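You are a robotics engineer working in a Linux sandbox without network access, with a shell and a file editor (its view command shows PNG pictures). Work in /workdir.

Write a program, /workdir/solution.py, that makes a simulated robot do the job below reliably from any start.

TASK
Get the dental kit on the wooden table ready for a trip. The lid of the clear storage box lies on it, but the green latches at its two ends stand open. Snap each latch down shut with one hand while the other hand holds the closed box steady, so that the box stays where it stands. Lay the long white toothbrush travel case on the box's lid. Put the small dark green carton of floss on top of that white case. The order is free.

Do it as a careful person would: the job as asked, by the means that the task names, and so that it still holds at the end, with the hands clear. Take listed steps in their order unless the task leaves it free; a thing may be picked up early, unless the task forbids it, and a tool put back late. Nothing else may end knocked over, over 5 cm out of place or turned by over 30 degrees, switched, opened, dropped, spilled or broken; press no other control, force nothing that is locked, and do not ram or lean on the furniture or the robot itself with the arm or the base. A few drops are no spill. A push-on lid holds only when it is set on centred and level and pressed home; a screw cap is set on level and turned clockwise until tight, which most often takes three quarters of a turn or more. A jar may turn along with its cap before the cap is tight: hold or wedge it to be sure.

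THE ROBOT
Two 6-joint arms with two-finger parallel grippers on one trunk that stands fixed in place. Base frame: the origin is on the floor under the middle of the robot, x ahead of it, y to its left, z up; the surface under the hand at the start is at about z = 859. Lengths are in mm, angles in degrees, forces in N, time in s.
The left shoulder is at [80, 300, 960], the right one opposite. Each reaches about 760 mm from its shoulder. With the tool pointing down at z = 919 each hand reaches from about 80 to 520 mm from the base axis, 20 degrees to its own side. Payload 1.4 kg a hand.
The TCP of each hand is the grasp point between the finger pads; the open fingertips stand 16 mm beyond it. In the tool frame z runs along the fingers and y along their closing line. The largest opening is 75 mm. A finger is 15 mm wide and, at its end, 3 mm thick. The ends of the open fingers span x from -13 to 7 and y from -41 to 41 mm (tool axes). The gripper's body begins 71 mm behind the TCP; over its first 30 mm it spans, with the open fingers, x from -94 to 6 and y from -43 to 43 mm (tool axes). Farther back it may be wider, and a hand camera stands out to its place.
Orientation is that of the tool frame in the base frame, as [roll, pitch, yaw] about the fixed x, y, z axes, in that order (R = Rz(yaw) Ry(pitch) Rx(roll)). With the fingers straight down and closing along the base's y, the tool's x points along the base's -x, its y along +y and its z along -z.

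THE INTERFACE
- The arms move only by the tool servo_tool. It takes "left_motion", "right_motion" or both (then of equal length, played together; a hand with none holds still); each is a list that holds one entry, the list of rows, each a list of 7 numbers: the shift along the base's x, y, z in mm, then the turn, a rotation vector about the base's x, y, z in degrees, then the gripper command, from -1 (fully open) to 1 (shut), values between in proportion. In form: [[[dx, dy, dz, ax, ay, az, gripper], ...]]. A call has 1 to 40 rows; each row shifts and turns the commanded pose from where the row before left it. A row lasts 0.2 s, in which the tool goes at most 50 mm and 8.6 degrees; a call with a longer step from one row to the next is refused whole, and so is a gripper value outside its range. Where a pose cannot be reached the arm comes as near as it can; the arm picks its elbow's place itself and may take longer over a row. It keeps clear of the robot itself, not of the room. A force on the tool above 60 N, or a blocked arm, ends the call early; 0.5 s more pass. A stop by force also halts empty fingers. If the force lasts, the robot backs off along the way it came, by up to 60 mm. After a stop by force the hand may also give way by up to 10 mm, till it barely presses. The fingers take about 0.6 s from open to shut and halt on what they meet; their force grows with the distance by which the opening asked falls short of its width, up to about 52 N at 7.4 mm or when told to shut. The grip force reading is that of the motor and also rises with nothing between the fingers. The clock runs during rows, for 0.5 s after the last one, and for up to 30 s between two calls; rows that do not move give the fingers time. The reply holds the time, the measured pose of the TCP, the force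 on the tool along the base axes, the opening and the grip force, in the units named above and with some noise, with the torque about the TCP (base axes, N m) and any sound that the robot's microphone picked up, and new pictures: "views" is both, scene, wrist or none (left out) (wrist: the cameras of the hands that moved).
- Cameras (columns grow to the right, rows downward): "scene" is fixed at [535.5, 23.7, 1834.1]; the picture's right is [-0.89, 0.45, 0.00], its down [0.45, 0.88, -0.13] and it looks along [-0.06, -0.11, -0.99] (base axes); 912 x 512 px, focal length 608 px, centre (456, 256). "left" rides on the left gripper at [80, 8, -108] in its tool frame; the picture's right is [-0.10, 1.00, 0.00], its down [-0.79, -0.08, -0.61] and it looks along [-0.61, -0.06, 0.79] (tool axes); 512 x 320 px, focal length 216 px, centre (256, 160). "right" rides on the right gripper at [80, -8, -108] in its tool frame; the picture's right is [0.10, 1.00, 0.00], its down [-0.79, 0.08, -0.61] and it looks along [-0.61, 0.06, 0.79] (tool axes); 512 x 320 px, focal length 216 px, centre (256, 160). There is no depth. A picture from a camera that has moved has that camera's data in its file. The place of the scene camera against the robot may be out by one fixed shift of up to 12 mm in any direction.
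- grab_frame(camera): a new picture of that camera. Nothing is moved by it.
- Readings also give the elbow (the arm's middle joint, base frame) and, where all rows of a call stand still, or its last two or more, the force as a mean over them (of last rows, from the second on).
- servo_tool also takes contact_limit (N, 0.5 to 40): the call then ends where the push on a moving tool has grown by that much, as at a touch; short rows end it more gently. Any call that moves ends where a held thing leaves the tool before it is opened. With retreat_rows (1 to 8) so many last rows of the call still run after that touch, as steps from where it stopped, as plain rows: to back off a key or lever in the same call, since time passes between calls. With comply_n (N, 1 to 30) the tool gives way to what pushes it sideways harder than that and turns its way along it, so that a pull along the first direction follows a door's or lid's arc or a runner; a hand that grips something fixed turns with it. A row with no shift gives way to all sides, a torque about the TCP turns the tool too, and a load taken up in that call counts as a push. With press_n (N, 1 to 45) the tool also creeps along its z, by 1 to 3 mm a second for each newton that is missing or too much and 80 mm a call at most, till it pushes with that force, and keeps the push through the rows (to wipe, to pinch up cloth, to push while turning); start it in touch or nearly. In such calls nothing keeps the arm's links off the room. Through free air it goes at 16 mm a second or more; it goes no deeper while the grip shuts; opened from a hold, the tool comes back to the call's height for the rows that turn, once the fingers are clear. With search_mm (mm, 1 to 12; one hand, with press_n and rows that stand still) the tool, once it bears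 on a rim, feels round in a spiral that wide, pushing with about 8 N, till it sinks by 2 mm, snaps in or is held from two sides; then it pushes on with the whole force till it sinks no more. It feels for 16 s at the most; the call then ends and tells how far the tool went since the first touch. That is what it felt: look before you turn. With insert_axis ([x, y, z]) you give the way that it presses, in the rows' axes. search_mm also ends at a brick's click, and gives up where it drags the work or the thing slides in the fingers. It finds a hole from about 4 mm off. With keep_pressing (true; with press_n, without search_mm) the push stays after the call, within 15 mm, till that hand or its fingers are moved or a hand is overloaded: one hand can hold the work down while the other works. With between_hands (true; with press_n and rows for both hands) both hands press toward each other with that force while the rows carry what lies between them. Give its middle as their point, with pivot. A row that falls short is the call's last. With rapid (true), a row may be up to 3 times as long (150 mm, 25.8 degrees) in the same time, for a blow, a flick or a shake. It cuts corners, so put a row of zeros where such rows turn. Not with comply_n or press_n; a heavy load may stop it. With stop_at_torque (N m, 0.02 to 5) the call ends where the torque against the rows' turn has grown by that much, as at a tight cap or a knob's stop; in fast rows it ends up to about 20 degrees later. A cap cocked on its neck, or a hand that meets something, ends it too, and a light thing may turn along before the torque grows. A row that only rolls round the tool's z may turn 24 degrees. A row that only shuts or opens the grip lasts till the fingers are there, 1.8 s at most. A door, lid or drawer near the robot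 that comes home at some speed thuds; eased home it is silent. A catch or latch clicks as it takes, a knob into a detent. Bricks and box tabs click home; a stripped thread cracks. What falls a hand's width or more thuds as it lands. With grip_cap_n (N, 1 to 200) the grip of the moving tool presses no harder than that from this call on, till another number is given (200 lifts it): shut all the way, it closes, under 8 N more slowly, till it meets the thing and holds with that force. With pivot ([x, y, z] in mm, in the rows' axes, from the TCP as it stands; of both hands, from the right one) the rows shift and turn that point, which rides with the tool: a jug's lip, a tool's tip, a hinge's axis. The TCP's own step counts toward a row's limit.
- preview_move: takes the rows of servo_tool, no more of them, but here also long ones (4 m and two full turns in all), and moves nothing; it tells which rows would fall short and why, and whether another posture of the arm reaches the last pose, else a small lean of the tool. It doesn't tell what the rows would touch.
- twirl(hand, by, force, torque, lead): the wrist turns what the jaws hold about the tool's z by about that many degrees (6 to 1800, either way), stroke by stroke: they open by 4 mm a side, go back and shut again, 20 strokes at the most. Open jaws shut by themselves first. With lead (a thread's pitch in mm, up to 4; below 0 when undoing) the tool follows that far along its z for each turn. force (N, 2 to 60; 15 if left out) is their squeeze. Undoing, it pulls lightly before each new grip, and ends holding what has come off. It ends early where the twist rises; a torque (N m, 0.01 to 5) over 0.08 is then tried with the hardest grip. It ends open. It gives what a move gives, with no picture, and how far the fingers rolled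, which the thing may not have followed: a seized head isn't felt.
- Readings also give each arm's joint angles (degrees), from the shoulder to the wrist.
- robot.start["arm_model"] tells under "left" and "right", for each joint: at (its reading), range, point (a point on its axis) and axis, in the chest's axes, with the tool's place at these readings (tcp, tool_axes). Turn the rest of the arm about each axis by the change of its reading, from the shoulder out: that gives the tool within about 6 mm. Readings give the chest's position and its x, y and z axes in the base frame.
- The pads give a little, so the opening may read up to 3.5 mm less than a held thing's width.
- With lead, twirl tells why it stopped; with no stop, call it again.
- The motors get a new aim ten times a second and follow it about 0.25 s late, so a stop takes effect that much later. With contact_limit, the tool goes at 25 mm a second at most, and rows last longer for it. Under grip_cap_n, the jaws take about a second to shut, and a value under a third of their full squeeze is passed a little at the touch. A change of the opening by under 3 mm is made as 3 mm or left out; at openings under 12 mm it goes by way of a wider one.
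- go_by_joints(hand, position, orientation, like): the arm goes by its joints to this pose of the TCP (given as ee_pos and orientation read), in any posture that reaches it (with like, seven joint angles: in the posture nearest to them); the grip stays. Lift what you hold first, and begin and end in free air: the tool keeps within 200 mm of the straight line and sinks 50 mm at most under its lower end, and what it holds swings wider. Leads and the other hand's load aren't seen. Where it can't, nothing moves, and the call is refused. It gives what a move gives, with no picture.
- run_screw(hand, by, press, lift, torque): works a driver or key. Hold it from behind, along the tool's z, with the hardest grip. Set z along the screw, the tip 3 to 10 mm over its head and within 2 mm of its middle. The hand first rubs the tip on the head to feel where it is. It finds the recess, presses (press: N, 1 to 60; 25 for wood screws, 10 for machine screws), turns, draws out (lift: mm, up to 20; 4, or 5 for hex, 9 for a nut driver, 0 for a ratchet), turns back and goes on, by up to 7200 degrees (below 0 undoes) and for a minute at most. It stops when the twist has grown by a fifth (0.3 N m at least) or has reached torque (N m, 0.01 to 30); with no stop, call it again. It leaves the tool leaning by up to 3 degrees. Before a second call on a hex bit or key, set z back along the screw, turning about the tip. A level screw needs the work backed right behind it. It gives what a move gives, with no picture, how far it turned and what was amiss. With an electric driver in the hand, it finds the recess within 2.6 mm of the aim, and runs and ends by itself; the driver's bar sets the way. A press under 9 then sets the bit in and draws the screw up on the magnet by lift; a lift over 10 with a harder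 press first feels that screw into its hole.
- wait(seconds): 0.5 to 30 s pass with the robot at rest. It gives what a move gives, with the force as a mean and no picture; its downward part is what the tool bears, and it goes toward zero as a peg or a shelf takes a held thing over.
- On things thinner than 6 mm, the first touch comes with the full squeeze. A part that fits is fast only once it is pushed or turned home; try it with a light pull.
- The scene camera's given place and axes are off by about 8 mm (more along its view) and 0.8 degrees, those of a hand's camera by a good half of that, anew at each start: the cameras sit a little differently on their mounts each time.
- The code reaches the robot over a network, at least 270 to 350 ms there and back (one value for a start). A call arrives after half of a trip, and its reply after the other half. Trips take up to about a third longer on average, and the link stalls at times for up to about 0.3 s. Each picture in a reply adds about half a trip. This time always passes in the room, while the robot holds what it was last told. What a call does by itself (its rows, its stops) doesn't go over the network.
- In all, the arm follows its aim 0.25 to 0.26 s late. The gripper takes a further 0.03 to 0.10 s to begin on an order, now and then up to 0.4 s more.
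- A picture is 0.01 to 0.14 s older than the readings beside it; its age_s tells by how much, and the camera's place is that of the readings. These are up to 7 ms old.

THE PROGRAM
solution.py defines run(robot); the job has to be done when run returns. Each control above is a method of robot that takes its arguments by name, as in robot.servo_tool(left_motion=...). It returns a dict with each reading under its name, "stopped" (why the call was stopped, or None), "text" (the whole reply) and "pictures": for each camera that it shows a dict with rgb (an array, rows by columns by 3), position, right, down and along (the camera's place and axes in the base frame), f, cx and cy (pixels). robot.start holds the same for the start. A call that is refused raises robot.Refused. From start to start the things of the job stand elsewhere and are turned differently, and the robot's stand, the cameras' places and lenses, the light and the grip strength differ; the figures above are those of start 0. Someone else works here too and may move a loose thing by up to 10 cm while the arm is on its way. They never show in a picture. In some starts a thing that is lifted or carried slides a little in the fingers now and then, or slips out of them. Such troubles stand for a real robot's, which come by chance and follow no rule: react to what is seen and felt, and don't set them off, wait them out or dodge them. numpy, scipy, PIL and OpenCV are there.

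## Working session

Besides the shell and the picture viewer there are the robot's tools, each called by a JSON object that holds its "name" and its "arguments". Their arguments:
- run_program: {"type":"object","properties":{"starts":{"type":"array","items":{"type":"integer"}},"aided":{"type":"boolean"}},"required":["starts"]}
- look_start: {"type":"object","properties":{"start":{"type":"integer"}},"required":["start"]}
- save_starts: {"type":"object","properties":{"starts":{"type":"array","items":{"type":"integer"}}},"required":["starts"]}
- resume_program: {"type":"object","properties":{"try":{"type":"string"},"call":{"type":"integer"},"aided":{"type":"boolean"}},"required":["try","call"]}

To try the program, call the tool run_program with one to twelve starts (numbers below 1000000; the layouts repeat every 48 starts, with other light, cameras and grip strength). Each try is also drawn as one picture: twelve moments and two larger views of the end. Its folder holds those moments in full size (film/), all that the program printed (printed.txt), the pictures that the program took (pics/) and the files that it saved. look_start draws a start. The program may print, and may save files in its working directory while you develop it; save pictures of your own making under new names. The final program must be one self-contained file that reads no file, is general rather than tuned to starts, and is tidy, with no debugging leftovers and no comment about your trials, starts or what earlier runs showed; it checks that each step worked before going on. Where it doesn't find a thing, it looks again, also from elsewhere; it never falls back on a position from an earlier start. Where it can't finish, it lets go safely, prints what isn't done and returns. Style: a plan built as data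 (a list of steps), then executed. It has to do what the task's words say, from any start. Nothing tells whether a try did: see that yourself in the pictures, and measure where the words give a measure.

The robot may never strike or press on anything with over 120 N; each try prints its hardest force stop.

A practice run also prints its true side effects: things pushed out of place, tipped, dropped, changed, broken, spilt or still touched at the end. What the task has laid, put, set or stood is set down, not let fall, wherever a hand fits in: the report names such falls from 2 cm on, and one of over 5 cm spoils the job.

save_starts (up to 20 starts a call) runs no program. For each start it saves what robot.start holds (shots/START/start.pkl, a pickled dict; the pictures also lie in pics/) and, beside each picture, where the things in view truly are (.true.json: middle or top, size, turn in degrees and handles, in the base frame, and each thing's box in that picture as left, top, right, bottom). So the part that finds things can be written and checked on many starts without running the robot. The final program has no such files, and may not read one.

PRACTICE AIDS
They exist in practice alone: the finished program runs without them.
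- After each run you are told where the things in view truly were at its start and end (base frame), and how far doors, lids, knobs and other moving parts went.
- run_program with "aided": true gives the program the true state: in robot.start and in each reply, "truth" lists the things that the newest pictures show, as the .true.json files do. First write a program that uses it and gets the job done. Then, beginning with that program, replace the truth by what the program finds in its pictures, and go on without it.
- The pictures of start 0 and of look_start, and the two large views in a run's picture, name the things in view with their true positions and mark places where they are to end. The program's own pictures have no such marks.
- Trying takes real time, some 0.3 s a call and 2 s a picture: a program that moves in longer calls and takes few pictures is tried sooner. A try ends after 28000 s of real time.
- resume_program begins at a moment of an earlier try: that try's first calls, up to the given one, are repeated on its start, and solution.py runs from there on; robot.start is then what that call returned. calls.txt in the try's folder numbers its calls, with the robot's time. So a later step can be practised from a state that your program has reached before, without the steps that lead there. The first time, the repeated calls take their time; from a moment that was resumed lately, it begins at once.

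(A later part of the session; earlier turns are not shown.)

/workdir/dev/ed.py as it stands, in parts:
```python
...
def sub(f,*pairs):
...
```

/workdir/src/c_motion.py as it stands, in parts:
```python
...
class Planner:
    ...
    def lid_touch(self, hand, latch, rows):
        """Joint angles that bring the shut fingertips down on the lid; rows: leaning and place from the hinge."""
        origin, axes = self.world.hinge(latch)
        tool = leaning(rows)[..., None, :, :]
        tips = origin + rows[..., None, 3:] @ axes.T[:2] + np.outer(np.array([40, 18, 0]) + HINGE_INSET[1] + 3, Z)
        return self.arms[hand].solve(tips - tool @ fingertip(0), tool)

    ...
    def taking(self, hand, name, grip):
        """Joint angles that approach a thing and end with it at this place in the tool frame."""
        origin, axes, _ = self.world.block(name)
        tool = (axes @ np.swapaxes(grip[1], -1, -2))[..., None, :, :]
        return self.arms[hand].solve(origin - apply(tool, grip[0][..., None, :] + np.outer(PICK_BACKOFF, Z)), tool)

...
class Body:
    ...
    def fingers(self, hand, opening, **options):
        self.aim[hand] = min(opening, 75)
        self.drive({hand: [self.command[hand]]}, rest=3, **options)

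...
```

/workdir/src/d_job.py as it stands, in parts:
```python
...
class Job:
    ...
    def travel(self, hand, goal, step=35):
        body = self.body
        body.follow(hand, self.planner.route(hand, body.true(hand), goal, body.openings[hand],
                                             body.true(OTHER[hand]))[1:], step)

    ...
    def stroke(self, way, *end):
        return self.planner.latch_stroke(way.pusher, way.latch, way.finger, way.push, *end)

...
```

```bash
cd /workdir; cat src/b_vision.py
```

```text
# ---------------------------------------------------------------- seeing

OUTLINE_POINTS = 56
WOOD = np.array([0.75, 0.60, 0.38])
# After balancing on the wood: the hue, the departures from it and the saturations at which likeness is 0 and 1.
COLOURS = dict(box=(76, (27, 15), (0.36, 0.58)), floss=(137, (42, 24), (0.28, 0.56)),
               shaded_floss=(112, (50, 34), (0.15, 0.35)),
               lozenges=(4, (18, 10), (0.58, 0.76)), tester=(44, (15, 7), (0.6, 0.76)))


def sample(image, pixels):
    """The image's values at pixels (..., 2) that lie between the grid's points."""
    flat = pixels.reshape(len(pixels), -1, 2).astype(np.float32)
    values = cv2.remap(image, flat, None, cv2.INTER_LINEAR, borderMode=cv2.BORDER_REPLICATE)
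    return values.reshape(pixels.shape[:-1] + image.shape[2:])


def fill_hull(image, pixels, value):
    if len(pixels):
        hull = cv2.convexHull(np.clip(pixels * 8, -8e4, 8e4).astype(np.int32))
        cv2.fillConvexPoly(image, hull, value, shift=3)


def match(evidence, outlines, rim):
    """At each pixel: how well the evidence fills these outlines, laid around it, and ends there."""
    half = np.minimum(abs(np.vstack(outlines)).max(0) + rim + 1, 400).astype(int)
    inside = np.zeros(2 * half[::-1] + 1, np.float32)
    for outline in outlines:
        fill_hull(inside, outline + half, 1)
    around = cv2.dilate(inside, cv2.getStructuringElement(cv2.MORPH_ELLIPSE, (2 * rim + 1,) * 2)) - inside
    kernel = 0.6 * inside / (inside.sum() + 1) - 0.4 * around / (around.sum() + 1)
    return cv2.filter2D(evidence, -1, kernel, borderType=cv2.BORDER_CONSTANT)


class Shot:
    """A picture with the readings at its time, and how much each pixel looks like each thing."""

    def __init__(self, camera, picture, joints, openings):
        self.camera, self.joints, self.openings = camera, joints, openings
        self.origin = np.array(picture["position"])
        self.axes = Rotation.from_matrix(np.c_[picture["right"], picture["down"], picture["along"]]).as_matrix()
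        self.focal, self.middle = picture["f"], np.array([picture["cx"], picture["cy"]]) - 0.5
        rgb = cv2.GaussianBlur(np.asarray(picture["rgb"], np.float32) / 255, (0, 0), 0.6)
        hue, saturation, value = cv2.split(cv2.cvtColor(rgb, cv2.COLOR_RGB2HSV))
        wood = rgb[(abs(hue - 39) < 17) & (abs(saturation - 0.55) < 0.2) & (value > 0.3)]
        if len(wood) > 2000:
            rgb *= WOOD / np.median(wood[wood[:, 0] >= np.median(wood[:, 0])], 0)
        hue, saturation, value = cv2.split(cv2.cvtColor(rgb, cv2.COLOR_RGB2HSV))
        self.tones = np.sqrt(rgb)
        self.likeness = {}
        for name, (middle, departures, saturations) in COLOURS.items():
            like = (ramp(abs((hue - middle + 180) % 360 - 180), *departures) * ramp(saturation, *saturations)
                    * ramp(value, 0.04, 0.1))
            self.likeness[name] = cv2.morphologyEx(like, cv2.MORPH_CLOSE, np.ones((5, 5)))
        shaded = 0.42 * self.likeness.pop("shaded_floss") * ramp(value, 0.58, 0.45)
        self.likeness["floss"] = np.maximum(self.likeness["floss"], shaded)
        self.likeness["case"] = ramp(saturation, 0.42, 0.25) * ramp(value, 0.25, 0.42)
        if camera == "scene":
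            self.likeness["case"] *= 0.5 + 0.5 * ramp(value, 0.62, 0.8)
        self.likeness["fingers"] = ramp(value, 0.42, 0.24)


@dataclass
class Thing:
    support: str = "table"      # the table, another thing or a hand
    attitude: np.ndarray = field(default_factory=lambda: np.eye(3))


@dataclass
class Fit:
    share: float                # of the visible outline that lies on edges in the picture
    weakest: float              # the same of the whole outline, for the part that has least of it
    cover: float                # how much of the thing's colour there is inside it
    surprise: float             # squared standard deviations from what was believed
    mean: np.ndarray
    covariance: np.ndarray

    def good(self, share=0.58):
        return bool(self.share > share and self.cover > 0.22 and self.surprise < 30)

    def merit(self):
        return self.share - 0.01 * self.surprise


class World:
    """What is believed about the things, the cameras and the joints. Methods that take a state
    work on stacks of states as well."""

    def __init__(self, arms, shots):
        self.arms, self.things, self.mounts = arms, {}, {}
        sizes = dict(table=1, scene=8, **{name: 1 for name in LATCH_END}, **{name: 9 for name in SIZES})
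        for hand in HANDS:
            sizes.update({hand: 8, hand + " joints": 6, hand + " slack": 6})
        sizes["shade"] = 1
        ends = np.cumsum(list(sizes.values()))
        self.at = {name: np.arange(end - size, end) for (name, size), end in zip(sizes.items(), ends)}
        self.mean, self.covariance = np.zeros(ends[-1]), np.zeros((ends[-1], ends[-1]))
        self.assume(self.at["table"], TABLE_HEIGHT, 8)
        # A camera's errors: shift, turn, focal length, and the pixels by which outlines swell.
        self.assume(self.at["scene"], 0, [10, 10, 12, 0.7, 0.7, 0.7, 0.005, 0.4])
        for name, size in SIZES.items():
            self.assume(self.at[name][6:], size, np.array(size) * (0.01 if name == "box" else 0.025))
        for name in LATCH_END:
            self.assume(self.at[name], 90, 3)
        for hand, arm in arms.items():
            shot = shots[hand]
            q = shot.joints[hand]
            tcp, axes = arm.pose(q)
            self.mounts[hand] = (shot.origin - tcp) @ axes, axes.T @ shot.axes
            self.assume(self.at[hand], 0, [3.5, 3.5, 3.5, 0.5, 0.5, 0.5, 0.008, 0.4])
            # The joints are off by degrees, yet together they move the tool by millimetres only.
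            lever = (arm.pose(q + np.eye(6))[0] - tcp) / 9
            block = np.ix_(*[self.at[hand + " joints"]] * 2)
            self.covariance[block] = np.linalg.inv(np.diag(np.array([1, 2.5, 3, 3.5, 2, 2]) ** -2) + lever @ lever.T)

    def assume(self, index, mean, deviation):
        """Start some entries of the state afresh."""
        self.mean[index] = mean
        self.covariance[index] = self.covariance[:, index] = 0
        self.covariance[index, index] = np.square(deviation)

    def get(self, name, state=None):
        return (self.mean if state is None else state)[..., self.at[name]]

    def joint_error(self, hand, state=None):
        return self.get(hand + " joints", state) + self.get(hand + " slack", state)

    def top(self, name, state=None):
        if name == "table":
            return self.get(name, state)[..., 0]
        values = self.get(name, state)
        return self.top(self.things[name].support, state) + values[..., 2] + values[..., 8]

    def block(self, name, state=None, joints=None):
        """Middle of the foot, axes and size of a thing; of a held one in the tool frame, unless joints are given."""
        thing, values = self.things[name], self.get(name, state)
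        origin, axes = values[..., :3], spin(values[..., 3:6]) @ thing.attitude
        if thing.support not in HANDS:
            origin = origin + self.top(thing.support, state)[..., None] * Z
        elif joints:
            tcp, tool = self.tool(thing.support, joints, state)
            origin, axes = tcp + apply(tool, origin), tool @ axes
        return origin, axes, values[..., 6:]

    def tool(self, hand, joints, state=None):
        return self.arms[hand].pose(joints[hand] + self.joint_error(hand, state))

    def hinge(self, latch, state=None):
        """A latch's hinge: its middle, and axes with x along it, y away from the box and z up."""
        origin, axes, size = self.block("box", state)
        axes = axes * [LATCH_END[latch], LATCH_END[latch], 1]
        return origin + apply(axes, size * [0, 0.5, 1] - [0, *HINGE_INSET]), axes

    def plate(self, latch, angle):
        """The block of a latch that stands open by this angle."""
        (origin, axes), (low, high) = self.hinge(latch), np.array(LATCH_PLATE)
        axes = axes @ rot(X, angle - 90)
        return origin + axes @ [0, (low[1] + high[1]) / 2, low[2]], axes, high - low

    def obstacles(self, but=()):
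        """Blocks around all that lies about, by name."""
        blocks = {name: self.block(name) for name, thing in self.things.items() if thing.support not in HANDS}
        if "box" in blocks:
            blocks.update({latch: self.plate(latch, self.get(latch)[0]) for latch in LATCH_END})
        return {name: block for name, block in blocks.items() if name not in but}

    def beneath(self, name, places):
        """What a thing would lie on at each of these places."""
        supports = np.full(places.shape[:-1], "table")
        for below in takewhile(name.__ne__, ("box", "case")):
            if below in self.obstacles():
                origin, axes, size = self.block(below)
                supports[(abs((places - origin)[..., :2] @ axes[:2, :2]) < size[:2] / 2).all(-1)] = below
        return supports

    def lay(self, name, support, place, yaw, doubt):
        """Believe that a thing lies on a support, at about this place and turn."""
        self.things[name] = Thing(support, rot(Z, yaw))
        self.assume(self.at[name][:6], [*place[:2], 0, 0, 0, 0], [doubt, doubt, 0.5, 0.3, 0.3, min(doubt, 10)])

    def hold(self, name, hand, joints):
        """Believe that a thing has been taken between the fingers."""
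        (origin, axes, size), (tcp, tool) = self.block(name), self.tool(hand, joints)
        foot = (origin - tcp) @ tool
        foot[1] = -axes[:, 2] @ tool[:, 1] * size[2] / 2
        self.things[name] = Thing(hand, tool.T @ axes)
        self.assume(self.at[name][:6], [*foot, 0, 0, 0], [2, 1, 2, 3, 3, 3])

    def doubt(self, name, deviation):
        """Allow for a thing having shifted and turned by about this much."""
        index = self.at[name][:6]
        self.covariance[index, index] += np.square(deviation)

    def points(self, part, shot, state=None):
        """The corners of a part; of a finger, the line that the hand's camera sees as its outline."""
        if part in LATCH_END:
            origin, axes = self.hinge(part, state)
            return placed(corners(*LATCH_PLATE), origin, axes @ rot(X, self.get(part, state)[..., 0] - 90))
        if part in SIZES:
            origin, axes, size = self.block(part, state, shot.joints)
            return placed((BAR if part == "case" else BRICK) * size[..., None, :], origin, axes)
        z, back, front, thick = FINGER.T
        line = np.vstack([np.c_[front, thick, z][-2::-1], np.c_[back, 0 * z, z][:-3]])
        line = (line + Y * shot.openings[shot.camera] / 2) * [1, 1 if part == "finger A" else -1, 1]
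        return placed(line, *self.tool(shot.camera, shot.joints, state))

    def camera(self, shot, state=None):
        error = self.get(shot.camera, state)
        origin, axes = self.mounts.get(shot.camera, (shot.origin, shot.axes))
        origin, axes = origin + error[..., :3], spin(error[..., 3:6]) @ axes
        if shot.camera in HANDS:
            tcp, tool = self.tool(shot.camera, shot.joints, state)
            origin, axes = tcp + apply(tool, origin), tool @ axes
        return origin, axes, shot.focal * (1 + error[..., 6])

    def project(self, points, shot, state=None):
        """Pixels and depths of points."""
        origin, axes, focal = self.camera(shot, state)
        local = (points - origin[..., None, :]) @ axes
        return local[..., :2] / np.maximum(local[..., 2:], 5) * focal[..., None, None] + shot.middle, local[..., 2]

    def clear_of_robot(self, shot):
        """1 where no part of the robot may be in the picture, else 0."""
        clear = np.zeros(shot.tones.shape[:2], np.float32)
        clear[3:-3, 3:-3] = 1
        rays = unit(np.vstack([corners((-1, -1, -1), (1, 1, 1)), np.eye(3), -np.eye(3)]))
        for hand, arm in self.arms.items():
            groups = hand_balls(shot.openings[hand])
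            centres, radii = arm.balls(shot.joints[hand] + self.joint_error(hand), np.vstack(groups))
            shells = centres[:, None] + rays * (1.1 * radii + (1.5 if hand == shot.camera else 10))[:, None, None]
            *pieces, links = np.split(shells, np.cumsum([len(group) for group in groups]))
            pieces = pieces[:3] if hand == shot.camera else pieces + [links[k:k + 2] for k in range(len(links) - 1)]
            for piece in pieces:
                pixels, depth = self.project(piece.reshape(-1, 3), shot)
                fill_hull(clear, pixels[depth > 10], 0)
        return clear

    def clear_view(self, part, shot):
        """1 where nothing may stand before the part in the picture, else 0."""
        if part.startswith("finger"):
            return np.ones(shot.tones.shape[:2], np.float32)
        clear, eye = self.clear_of_robot(shot), self.camera(shot)[0]
        middle = self.points(part, shot).mean(0)
        for other in [*self.things, *(LATCH_END if "box" in self.things else ())]:
            points = self.points(other, shot)
            if other == "box" and part in LATCH_END:
                points = points - 12 * Z
            origin, axes, size = self.obstacles()[other] if other in LATCH_END else self.block(other, None, shot.joints)
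            local = (points - origin) @ axes
            nearest = origin + axes @ np.clip((middle - origin) @ axes, local.min(0), local.max(0))
            if other != part and (eye - nearest) @ (nearest - middle) > 0:
                pixels, depth = self.project(points, shot)
                fill_hull(clear, pixels if depth.max() > 10 else [], 0)
        return clear

    def outline(self, part, shot, state):
        """Evenly spread places on a part's outline: their weights on its points, pixels and outward normals."""
        pixels, depth = self.project(self.points(part, shot, state), shot, state)
        if part.startswith("finger"):
            first, second = np.arange(len(pixels) - 1), np.arange(1, len(pixels))
        else:
            first = cv2.convexHull(pixels.astype(np.float32), returnPoints=False).ravel()
            second = np.roll(first, -1)
        sides = pixels[second] - pixels[first]
        run = np.r_[0, np.cumsum(norm(sides))]
        way = (np.arange(OUTLINE_POINTS) + 0.5) / OUTLINE_POINTS * run[-1]
        k = np.searchsorted(run, way) - 1
        share = ((way - run[k]) / norm(sides)[k])[:, None]
        weights = np.eye(len(pixels))[first[k]] * (1 - share) + np.eye(len(pixels))[second[k]] * share
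        places, normals = weights @ pixels, unit(sides[k])[:, ::-1] * [1, -1]
        normals *= np.sign(((places - pixels.mean(0)) * normals).sum())
        weights = weights / np.maximum(depth, 5)
        return weights / weights.sum(1, keepdims=True), places, normals

    def likely_shift(self, part, colour, shot, clear, states):
        """The shift in the picture that lays the part on its colour, within what the belief allows."""
        pixels = self.project(self.points(part, shot, states), shot, states)[0]
        middle = np.clip(pixels[0].mean(0), 0, np.array(clear.shape[::-1]) - 1).round()
        moves = (pixels[1:] - pixels[0]).mean(1) / 1e-3
        precision = np.linalg.inv(moves.T @ moves + 2 * np.eye(2))
        score = match((2 * shot.likeness[colour] - 1) * clear, [pixels[0] - middle], 5)
        shifts = np.dstack(np.meshgrid(*map(np.arange, clear.shape[::-1]))) - middle
        far = ((shifts @ precision) * shifts).sum(-1)
        return shifts.reshape(-1, 2)[np.argmax(score - 0.012 * far - (far > 25))]

    @staticmethod
    def edges(places, normals, reach, colour, shot, clear):
        """Along each normal the best edge that has the colour inside: its pixel, whether one was found,
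        and whether the place is in view."""
        steps = np.arange(-reach - 3, reach + 3.1, 0.5)
        lines = places[:, None] + steps[:, None] * normals[:, None]
        strip = lines[:, :, None] + (normals[:, ::-1] * [1, -1])[:, None, None] * np.array([[-1], [0], [1]])
        tones, likeness = sample(shot.tones, strip).mean(2), sample(shot.likeness[colour], strip).mean(2)
        k = np.arange(6, len(steps) - 6)
        inside, outside = (np.mean([likeness[:, k + side * d] for d in (3, 4, 5, 6)], 0) for side in (-1, 1))
        slope = norm(tones[:, k + 2] - tones[:, k - 2])
        score = slope * (0.2 + 0.2 * ramp(inside, 0.1, 0.5) + 0.6 * ramp(inside - outside, 0.05, 0.5))
        score *= ramp(inside - outside, -0.3, -0.05)
        best = (score * (1 - 0.4 * (steps[k] / reach) ** 2)).argmax(1)
        near = abs(np.arange(len(k)) - best[:, None]) <= 3
        peak = np.take_along_axis(score, best[:, None], 1)
        weights = over(score - 0.6 * peak) * near + 1e-9
        found = places + normals * (weights @ steps[k] / weights.sum(1))[:, None]
        in_view = sample(clear, np.stack([places - 2 * normals, places + 2 * normals], 1)).min(1) > 0.9
        return found, in_view & (peak[:, 0] > 0.03) & (sample(clear, found[:, None])[:, 0] > 0.9), in_view

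    def fit(self, name, shot, offset=0):
        """The belief as it would be with this thing's outline in this picture; None if that is out of view.
        The search for the outline starts offset pixels beside its likeliest place."""
        parts = dict(box=list(LATCH_END), fingers=["finger A", "finger B"]).get(name, [name])
        self.assume(self.at["shade"], 0, 1.2 * (name == "case"))    # which takes a rim off a round thing's outline
        values, vectors = np.linalg.eigh(self.covariance)
        root = (vectors * np.sqrt(over(values))).T
        nudges = np.vstack([np.zeros(len(root)), 1e-3 * root])
        views = {}
        for part in parts:
            if self.project(self.points(part, shot), shot)[1].min() > 15:
                clear = self.clear_view(part, shot)
                if sample(clear, self.outline(part, shot, self.mean)[1][:, None]).mean() > 0.3:
                    views[part] = clear, self.likely_shift(part, name, shot, clear, self.mean + nudges) + offset
        if not views:
            return None
        change = np.zeros(len(root))
        for turn, (reach, tolerance) in enumerate(((7, 4), (6, 2.5), (4, 1.5), (3, 1))):
            targets = []
            for part, (clear, shift) in views.items():
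                weights, places, normals = self.outline(part, shot, self.mean + change @ root)
                found, valid, in_view = self.edges(places + shift * (turn == 0), normals, reach, name, shot, clear)
                targets.append((part, weights[in_view], normals[in_view], found[in_view], valid[in_view]))
            valid = np.concatenate([target[-1] for target in targets])
            if len(valid) < 12:
                return None
            for _ in range(3):
                states, misses, noise = self.mean + change @ root + nudges, [], []
                for part, weights, normals, found, _ in targets:
                    pixels, depth = self.project(weights @ self.points(part, shot, states), shot, states)
                    scale = shot.focal / np.maximum(depth[0], 15)
                    swell = self.get(shot.camera, states)[:, 7:] - self.get("shade", states) * scale
                    misses.append(((pixels - found) * normals).sum(-1) + swell)
                    noise.append(np.hypot(1.0, 0.6 * scale))
                misses = np.hstack(misses) / np.concatenate(noise)
                slopes = (misses[1:] - misses[0]) / 1e-3
                trust = 0.4 * valid / (1 + (misses[0] / tolerance) ** 2) ** 2
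                information = (slopes * trust) @ slopes.T + np.eye(len(root))
                change -= np.linalg.solve(information, slopes @ (trust * misses[0]) + change)
        mean, colours = self.mean + change @ root, [0]
        for part, (clear, _) in views.items():
            inside = np.zeros_like(clear)
            fill_hull(inside, self.outline(part, shot, mean)[1], 1)
            colours.extend(shot.likeness[name][inside * clear > 0])
        hits = valid & (abs(misses[0]) < 1.3)
        owners = np.repeat(list(views), [len(target[-1]) for target in targets])
        return Fit(hits.mean(), min(hits[owners == part].sum() for part in parts) / OUTLINE_POINTS, np.mean(colours),
                   change @ change, mean, root.T @ np.linalg.solve(information, root))

    def loose_fits(self, name, shot):
        """Good fits, each after its merit, for a thing that has shifted a little or, seen from near, lies on another face."""
        before, held, fits = (self.mean, self.covariance), self.things[name].support in HANDS, []
        shows_face = name != "box" and shot.camera in HANDS and not held
        for handicap, assumed in self.variants(name)[:None if shows_face else 1]:
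            self.mean, self.covariance = before[0].copy(), before[1].copy()
            self.assume(*assumed)
            self.doubt(name, (7, 0, 6, 3, 12, 3) if held else (20, 20, 0, 0, 0, 10))
            fit = self.fit(name, shot)
            if fit and (fit.good(0.85) if handicap > 0 else fit.good()):
                fits.append((fit.merit() - handicap, fit))
        self.mean, self.covariance = before
        return fits

    def confirm(self, name, shot, may_have_moved=False):
        """Take in a thing's outline. True if it is about where believed, False if not, None if the view is too poor."""
        fit = self.fit(name, shot)
        if fit and fit.share < 0.72 and shot.camera in HANDS:
            others = (self.fit(name, shot, offset) for offset in ((5, 0), (-5, 0), (0, 5), (0, -5)))
            fit = next((other for other in others if other and other.good() and other.share > 0.78), fit)
        if fit and may_have_moved:
            fit = max([(fit.merit() + 0.06, fit), *self.loose_fits(name, shot)], key=lambda entry: entry[0])[1]
        if not (fit and fit.good()):
            return False if fit and not fit.good(0.4) else None
        if name in self.obstacles() and self.things[name].support != self.beneath(name, self.get(name, fit.mean)[:3]):
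            return False
        self.mean, self.covariance = fit.mean, fit.covariance
        return True

    def observe(self, shot, loose=()):
        """Take in a picture, last of all the things that may have moved; tells of each what confirm tells."""
        if shot.camera in HANDS:
            self.assume(self.at[shot.camera + " slack"], 0, [0.25, 0.25, 0.3, 0.4, 0.4, 0.4])
            if shot.openings[shot.camera] > 70:
                self.confirm("fingers", shot)
        names = sorted(self.things, key=lambda name: (name in loose and name != "box", list(SIZES).index(name)))
        return {name: self.confirm(name, shot, name in loose) for name in names}

    def candidates(self, name, support, shot, yaws):
        """The likeliest places and turns of a thing on a support, from the picture seen as if from above."""
        cell = 3
        self.lay(name, support, (0, 0), 0, 0)
        shapes = [self.points(part, shot) for part in (LATCH_END if name == "box" else [name])]
        grid = np.dstack(np.broadcast_arrays(*np.meshgrid(np.arange(200, 950, cell), np.arange(-600, 600, cell)),
                                             np.mean(shapes, (0, 1))[2]))
        pixels, depth = self.project(grid, shot)
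        evidence = sample((2 * shot.likeness[name] - 1) * self.clear_of_robot(shot), pixels) * (depth > 20)
        scores = np.array([match(evidence, [(shape @ rot(Z, yaw).T)[:, :2] / cell for shape in shapes], 4)
                           for yaw in yaws])
        score, found = scores.max(0), []
        grazing = unit(self.camera(shot)[0] - grid)[..., 2] < 0.45
        score[grazing | (self.beneath(name, grid) != support)] = 0
        for _ in range(3):
            index = np.unravel_index(score.argmax(), score.shape)
            if score[index] > (0.45 if shot.camera in HANDS else 0.3):
                found.append((score[index], grid[index], yaws[scores[(slice(None), *index)].argmax()]))
            score[norm(grid - grid[index]) < 40] = 0
        return found

    def variants(self, name):
        """Ways in which a thing may be now, the believed one first: a handicap, and what to assume."""
        variants = [(0, ([], 0, 0))]
        if name == "box":
            index = np.concatenate([self.at[latch] for latch in LATCH_END])
            variants += [(0.1, (index, angles, 20)) for angles in product((10, 80), repeat=2)]
        if name in CARRIED:
            small, middle, long = np.sort(self.get(name)[6:])
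            faces = [(middle, long, small), (small, long, middle), (small, middle, long)][:3 if long < 70 else 2]
            variants += [(0.15 if size[2] > small else -0.1, (self.at[name][6:], size, 0.7))
                         for size in faces if size[2] != self.get(name)[8]]
        return variants

    def find(self, name, shot):
        """Search a picture for a thing, wherever and however it lay before."""
        before = best = self.mean.copy(), self.covariance.copy(), dict(self.things)
        last_yaw = heading(self.block(name)[1][:, 0]) if name in self.things else 0
        variants, turns, best_score = self.variants(name), [0], 0
        if shot.camera in HANDS:
            turns = range(0, 180, 30) if max(SIZES[name]) < 70 else (0, -10, 10)
        for support in ["table"] + [below for below in RAISED.get(name, ()) if below in self.obstacles()]:
            self.mean, self.covariance = before[0].copy(), before[1].copy()
            candidates = self.candidates(name, support, shot, last_yaw + np.arange(-90, 90, 6))
            for (score, place, yaw), (handicap, assumed), turn in product(candidates, variants, turns):
                self.mean, self.covariance = before[0].copy(), before[1].copy()
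                self.assume(*assumed)
                self.lay(name, support, place, yaw + turn, 60)
                fit = self.fit(name, shot)
                if fit and fit.good() and fit.share > 0.68 and fit.weakest > 0.27 and fit.cover > 0.46:
                    score += fit.merit() + 0.5 * fit.cover - handicap
                    if score > best_score:
                        best_score, best = score, (fit.mean, fit.covariance, dict(self.things))
        self.mean, self.covariance, self.things = best
        return best_score > 0
```

```bash
cd /workdir/dev; cat mk.sh; cat hook.py; cat ed.py; cat rep.py; cat t81.py; cat t8.py; ls /workdir; ls /workdir/runs 2>/dev/null | tail -20
```

```text
cd /workdir; cat src/[a-d]_*.py > solution.py; [ "$1" = final ] || cat dev/hook.py >> solution.py; python3 -m py_compile solution.py

# ---- dev hook
import pickle, copy, time, traceback
_run=run
def run(robot):
    np.set_printoptions(suppress=True,precision=1,linewidth=250)
    L=open('log.txt','w'); D=[]; T={}; N=[0]; W=[None]; B=[None]; MV=[]
    def say(*a): print(*a,file=L,flush=True)
    def note(r):
        t=r.get('truth')
        if t:
            if isinstance(t,dict): t=t.get('things',t)
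            T.update({x['name']:x for x in t})
        for p in (r.get('pictures') or {}).values(): p['call']=N[0]
    class Proxy:
        start=robot.start; Refused=robot.Refused
        def __getattr__(s,k):
            def f(**kw):
                r=getattr(robot,k)(**kw); N[0]+=1; note(r)
                ex=[l for l in r['text'].split('\n') if l.startswith('heard') or 'reach' in l or 'stopp' in l or 'itself' in l]
                if ex or r['stopped']: say('   #%d'%N[0],r['stopped'],ex)
                MV.append((N[0],kw,{k:v for k,v in r.items() if k not in('pictures','truth')}))
                return r
            return f
    note(robot.start)
    def wrap(cls,name,before=None,after=None):
        f=getattr(cls,name)
        def g(s,*a,**k):
            if before: before(s,*a,**k)
            r=f(s,*a,**k)
            if after: after(r,s,*a,**k)
            return r
        setattr(cls,name,g)
    def meta(r,s,camera,picture,*a): s.meta={k:v for k,v in picture.items() if k!='rgb'}
    wrap(Shot,'__init__',None,meta)
    wrap(Body,'__init__',lambda s,*a:B.__setitem__(0,s))
    F=[]
    def snap(w): return w.mean.copy(),w.covariance.copy(),copy.deepcopy({k:vars(t) for k,t in w.things.items()})
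    def pre(kind):
        def f(w,*a,**k):
            W[0]=w; F.clear(); sh=[x for x in a if isinstance(x,Shot)][0]
            D.append(dict(kind=kind,args=[x for x in a if x is not sh],kw=k,shot=(sh.camera,sh.meta,sh.joints,sh.openings),before=snap(w),truth=dict(T),mounts=w.mounts))
        return f
    def post(r,w,*a,**k):
        d=D[-1]; d['after']=snap(w); c=d['shot'][0]; j=''
        if c in HANDS: j=w.tool(c,d['shot'][2])[0]-w.tool(c,d['shot'][2],d['before'][0])[0]
        say('  ',len(D)-1,d['kind'],'#%d'%d['shot'][1]['call'],c,d['args'],j,*(F if d['kind']!='find' else sorted([f for f in F if '!' not in f],key=lambda f:int(f[3:].split('/')[0]))[-2:]),r if d['kind']=='find' else '')
    wrap(World,'observe',pre('observe'),post); wrap(World,'find',pre('find'),post)
    wrap(World,'fit',None,lambda f,w,n,s,*a:f and F.append('%s%s%.0f/%.0f/%.0f'%(n[:2],' ' if f.good() else '!',f.share*100,f.cover*100,f.surprise)))
    for n in('survey','shut_latch','put','withdraw','make_safe','search','release'):
        if hasattr(Job,n): wrap(Job,n,lambda s,*a,n=n,**k:say(n,a,'#%d'%N[0],'cpu %.0f'%time.process_time()))
    wrap(Job,'check_held',lambda s,h,n:say('   width',s.body.openings[h],s.body.squeezes[h],'#%d'%N[0]))
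    wrap(Planner,'transfer',None,lambda r,s,*a:r[0]<300 and say('   plan',a,round(r[0]),r[1]))
    wrap(Planner,'latching',None,lambda r,s,*a:say('   plan',*vars(r).values()))
    wrap(Trouble,'__init__',lambda s,*a:say('TROUBLE',*a,'#%d'%N[0]))
    def fol(r,s,h,path,step=30,within=None,free=True):
        if step<=18: say('   go',h,'#%d'%N[0],'err',s.arms[h].pose(s.true(h))[0]-s.arms[h].pose(np.atleast_2d(path)[-1])[0],'F',np.array(MV[-1][2][h+'_force']))
    wrap(Body,'follow',None,fol)
    WAY=[None]
    wrap(Body,'fingers',None,lambda r,s,h,o,grip_cap_n=0:grip_cap_n<200 and say('   fingers',round(o,1),s.openings[h],s.squeezes[h]))
    def sn(s,way): WAY[0]=way
    wrap(Job,'snap_latch',sn)
    def lv(s,way): WAY[0]=None
    wrap(Job,'leave_latch',lv)
    def rd(r,s,reply):
        way=WAY[0]
        if way:
            o,A=s.world.hinge(way.latch); out=[]
            for h,f in((way.pusher,way.finger),(way.holder,0)):
                p,R=s.world.tool(h,s.joints); out+=[(p+R@(fingertip(f)-(h==way.pusher)*TIP_HALF*np.tanh(4*A[:,1]@R))-o)@A,(np.array(reply[h+'_force'])@A).round().astype(int)]
            say('   push #%d'%N[0],*out)
    wrap(Body,'read',None,rd)
    try: _run(Proxy())
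    except Exception: say(traceback.format_exc()); raise
    finally:
        say('END #%d'%N[0],'cpu %.0f'%time.process_time()); pickle.dump((D,MV,{k:v for k,v in robot.start.items() if k!='pictures'}),open('dbg.pkl','wb'))
import glob
def sub(f,*pairs):
    f=glob.glob('/workdir/src/'+f+'_*.py')[0] if len(f)==1 else f; s=open(f).read()
    for a,b in zip(pairs[::2],pairs[1::2]):
        if isinstance(a,tuple):
            assert s.count(a[0])==1,(f,a,s.count(a[0])); i=s.index(a[0]); j=s.index(a[1],i+1) if a[1] else len(s); s=s[:i]+b+s[j:]
        else:
            assert s.count(a)==1,(f,a,s.count(a)); s=s.replace(a,b)
    open(f,'w').write(s)
from tk import *
import re
for r in sys.argv[1:]:
    d=rdir(r); L=open(d+'/log.txt').read().split('\n'); o=[]
    for l in L:
        if 'ended early' in l: continue
        if l.startswith(('TROUBLE','END','   #')) or 'Error' in l:
            l=re.sub(r"None |approached as far as the arm can: row \d+ |TROUBLE |[\[\]'\"]|heard: |; the commanded pose.*",'',l.strip()); o.append(l[:130])
    print('==',d[14:],*o[:12],sep=' | ')
from tk import *
for run in sys.argv[1:]:
    D,MV,S=dbg(run); last=None; o=[]
    for d in D:
        t=d['truth'][NAMES['box']]; v=(*t['centre'][:2],t['yaw'])
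        if v!=last: o.append('#%d %s'%(d['shot'][1]['call'],np.array(v).astype(int))); last=v
    print(run,*o)
from tk import *
D,MV,st=dbg(sys.argv[1])
for k in range(int(sys.argv[2]),min(int(sys.argv[3])+1,len(D))):
    w,sh,rgb,d=recall(sys.argv[1],k,'after')
    print(k,sh.camera,*['%s:%s%s'%(n[:2],w.things[n].support[0],err(w,n,d['truth'],sh.joints).round().astype(int)) for n in('box','case','floss') if n in w.things and NAMES[n] in d['truth']])
__pycache__
dev
pics
runs
shots
solution.py
src
start0
050_start120
051_start120
052_start120
053_start120
054_start120
055_start102
055_start105
055_start115
055_start120
055_start57
055_start80
056_start102
056_start105
056_start124
056_start125
056_start126
056_start127
056_start150
056_start153
057_start105
```

```bash
cd /workdir/dev; cat > e6.py <<'EOF'
from ed import sub
sub('d','''    def shift(self, hand, goal, within=None):''','''    def bring(self, hand, goal, opening):
        """Take an empty hand somewhere with its fingers as narrow as may be, and set their opening."""
        self.body.fingers(hand, min(opening, self.body.aim[hand]), grip_cap_n=NO_CAP)
        self.travel(hand, goal)
        if opening > self.body.aim[hand]:
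            self.body.fingers(hand, opening)

    def shift(self, hand, goal, within=None):''',
'''        body.fingers(way.pusher, 75 * abs(way.finger), grip_cap_n=NO_CAP)
        body.fingers(way.holder, 0, grip_cap_n=NO_CAP)
        self.travel(way.pusher, self.stroke(way)[0])
''','''        self.bring(way.pusher, self.stroke(way)[0], 75 * abs(way.finger))
''',
'''        self.travel(way.holder, planner.lid_touch(way.holder, way.latch, way.hold)[0])
''','''        self.bring(way.holder, planner.lid_touch(way.holder, way.latch, way.hold)[0], 0)
''',
'''        body.fingers(hand, opening, grip_cap_n=NO_CAP)
        self.travel(hand, planner.taking(hand, name, grip)[0])
''','''        self.bring(hand, planner.taking(hand, name, grip)[0], opening)
''')
EOF
python3 e6.py; sh mk.sh; cat ../runs/056_start105/log.txt | sed -n 1,200p | grep -n -A12 "^put ('case'" | cut -c1-220 | head -40; cat t82.py
```

```text
51:put ('case', 'box') #56 cpu 19
52-   plan ('right', 'case', 'box', 1) 72 [ 34.6   0.  -12.3  40.4  -1.    4.1  22.9]
53-   plan ('right', 'case', 'box', 3) 40 [-45.2   0.5   1.3  -5.   -4.9  -5.6  19.7]
54-   20 observe #60 right [['case']] [-1.1  1.1 -1.2] fi 99/93/0 te!48/58/6 te!49/57/2 te!50/58/5 te!52/58/6 te!52/58/6 ca 91/83/0 ca 93/83/0 ca!43/83/2 
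55-   go right #62 err [0.9 0.7 0.4] F [-3.1 -0.6  0.8]
56-   21 observe #63 right [['case']] [2.4 0.7 1.6] fi 93/92/0 bo 77/48/1 te!38/54/0 te!38/54/0 te!38/54/0 te!40/54/0 te!38/54/0 ca 86/72/6 ca 86/66/1 ca!15/67/1 
57-   go right #65 err [0.3 0.4 1.3] F [-0.9 -0.3 -3.1]
58-   22 observe #66 right [['case']] [-0.8 -1.1 -0.7] fi 72/84/0 ca 84/53/1 ca 84/53/0 ca!40/63/1 
59-   fingers 0 50.4 14.8
60-   width 50.4 14.8 #67
61-   go right #68 err [-2.4  1.  -2.3] F [ 5.1  1.8 -0.7]
62-   width 50.4 14.0 #68
63-   23 observe #69 scene [['box']]  bo 76/52/26 bo 89/54/4 lo 88/89/0 fl 76/73/0 ca 100/55/1 
from tk import *
# least modelled gap on all long moves
runs=[f.split('/')[2].replace('_start',':') for a in sys.argv[2:] for f in sorted(glob.glob('../runs/%s*/dbg.pkl'%a))]
for run in runs:
    D,MV,S=dbg(run); arms={h:Arm(h,S) for h in HANDS}; cmd={h:arms[h].pose(np.delete(np.array(S[h+'_joint angles'],float),2)) for h in HANDS}; out=[]
    w=recall(run,0,'after')[0]
    for n,kw,rep in MV:
        if 'hand' in kw: cmd[kw['hand']]=np.array(kw['position']),Rotation.from_euler('xyz',kw['orientation'],degrees=True).as_matrix()
        for h in HANDS:
            rows=np.array(kw.get(h+'_motion',[[]])[0]); Q=[]
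            for row in rows: cmd[h]=cmd[h][0]+row[:3],spin(row[3:6])@cmd[h][1]; Q.append(arms[h].solve(*cmd[h]))
            if len(rows) and len([k for k in kw if 'motion' in k])==1 and norm(rows[:,:3]).max()>19:
                d=[d for d in D if d['shot'][1]['call']<n][-1]; w.mean,_,th=d['after']; w.things={k:Thing(**v) for k,v in th.items()}; P=Planner(w)
                g=P.gaps(h,np.array(Q)+w.joint_error(h),P.load(h,rep[h+'_gripper_width']) if rep[h+'_grasp_force']>2 else np.vstack(hand_balls(rep[h+'_gripper_width'])),LATCH_END).min(0); names=['table','trunk',*w.obstacles(LATCH_END)]
                if g.min()<float(sys.argv[1]): out.append('#%d%s %s %.0f'%(n,h[0],names[g.argmin()],g.min()))
    if out: print(run,*out,sep=' | ')
```

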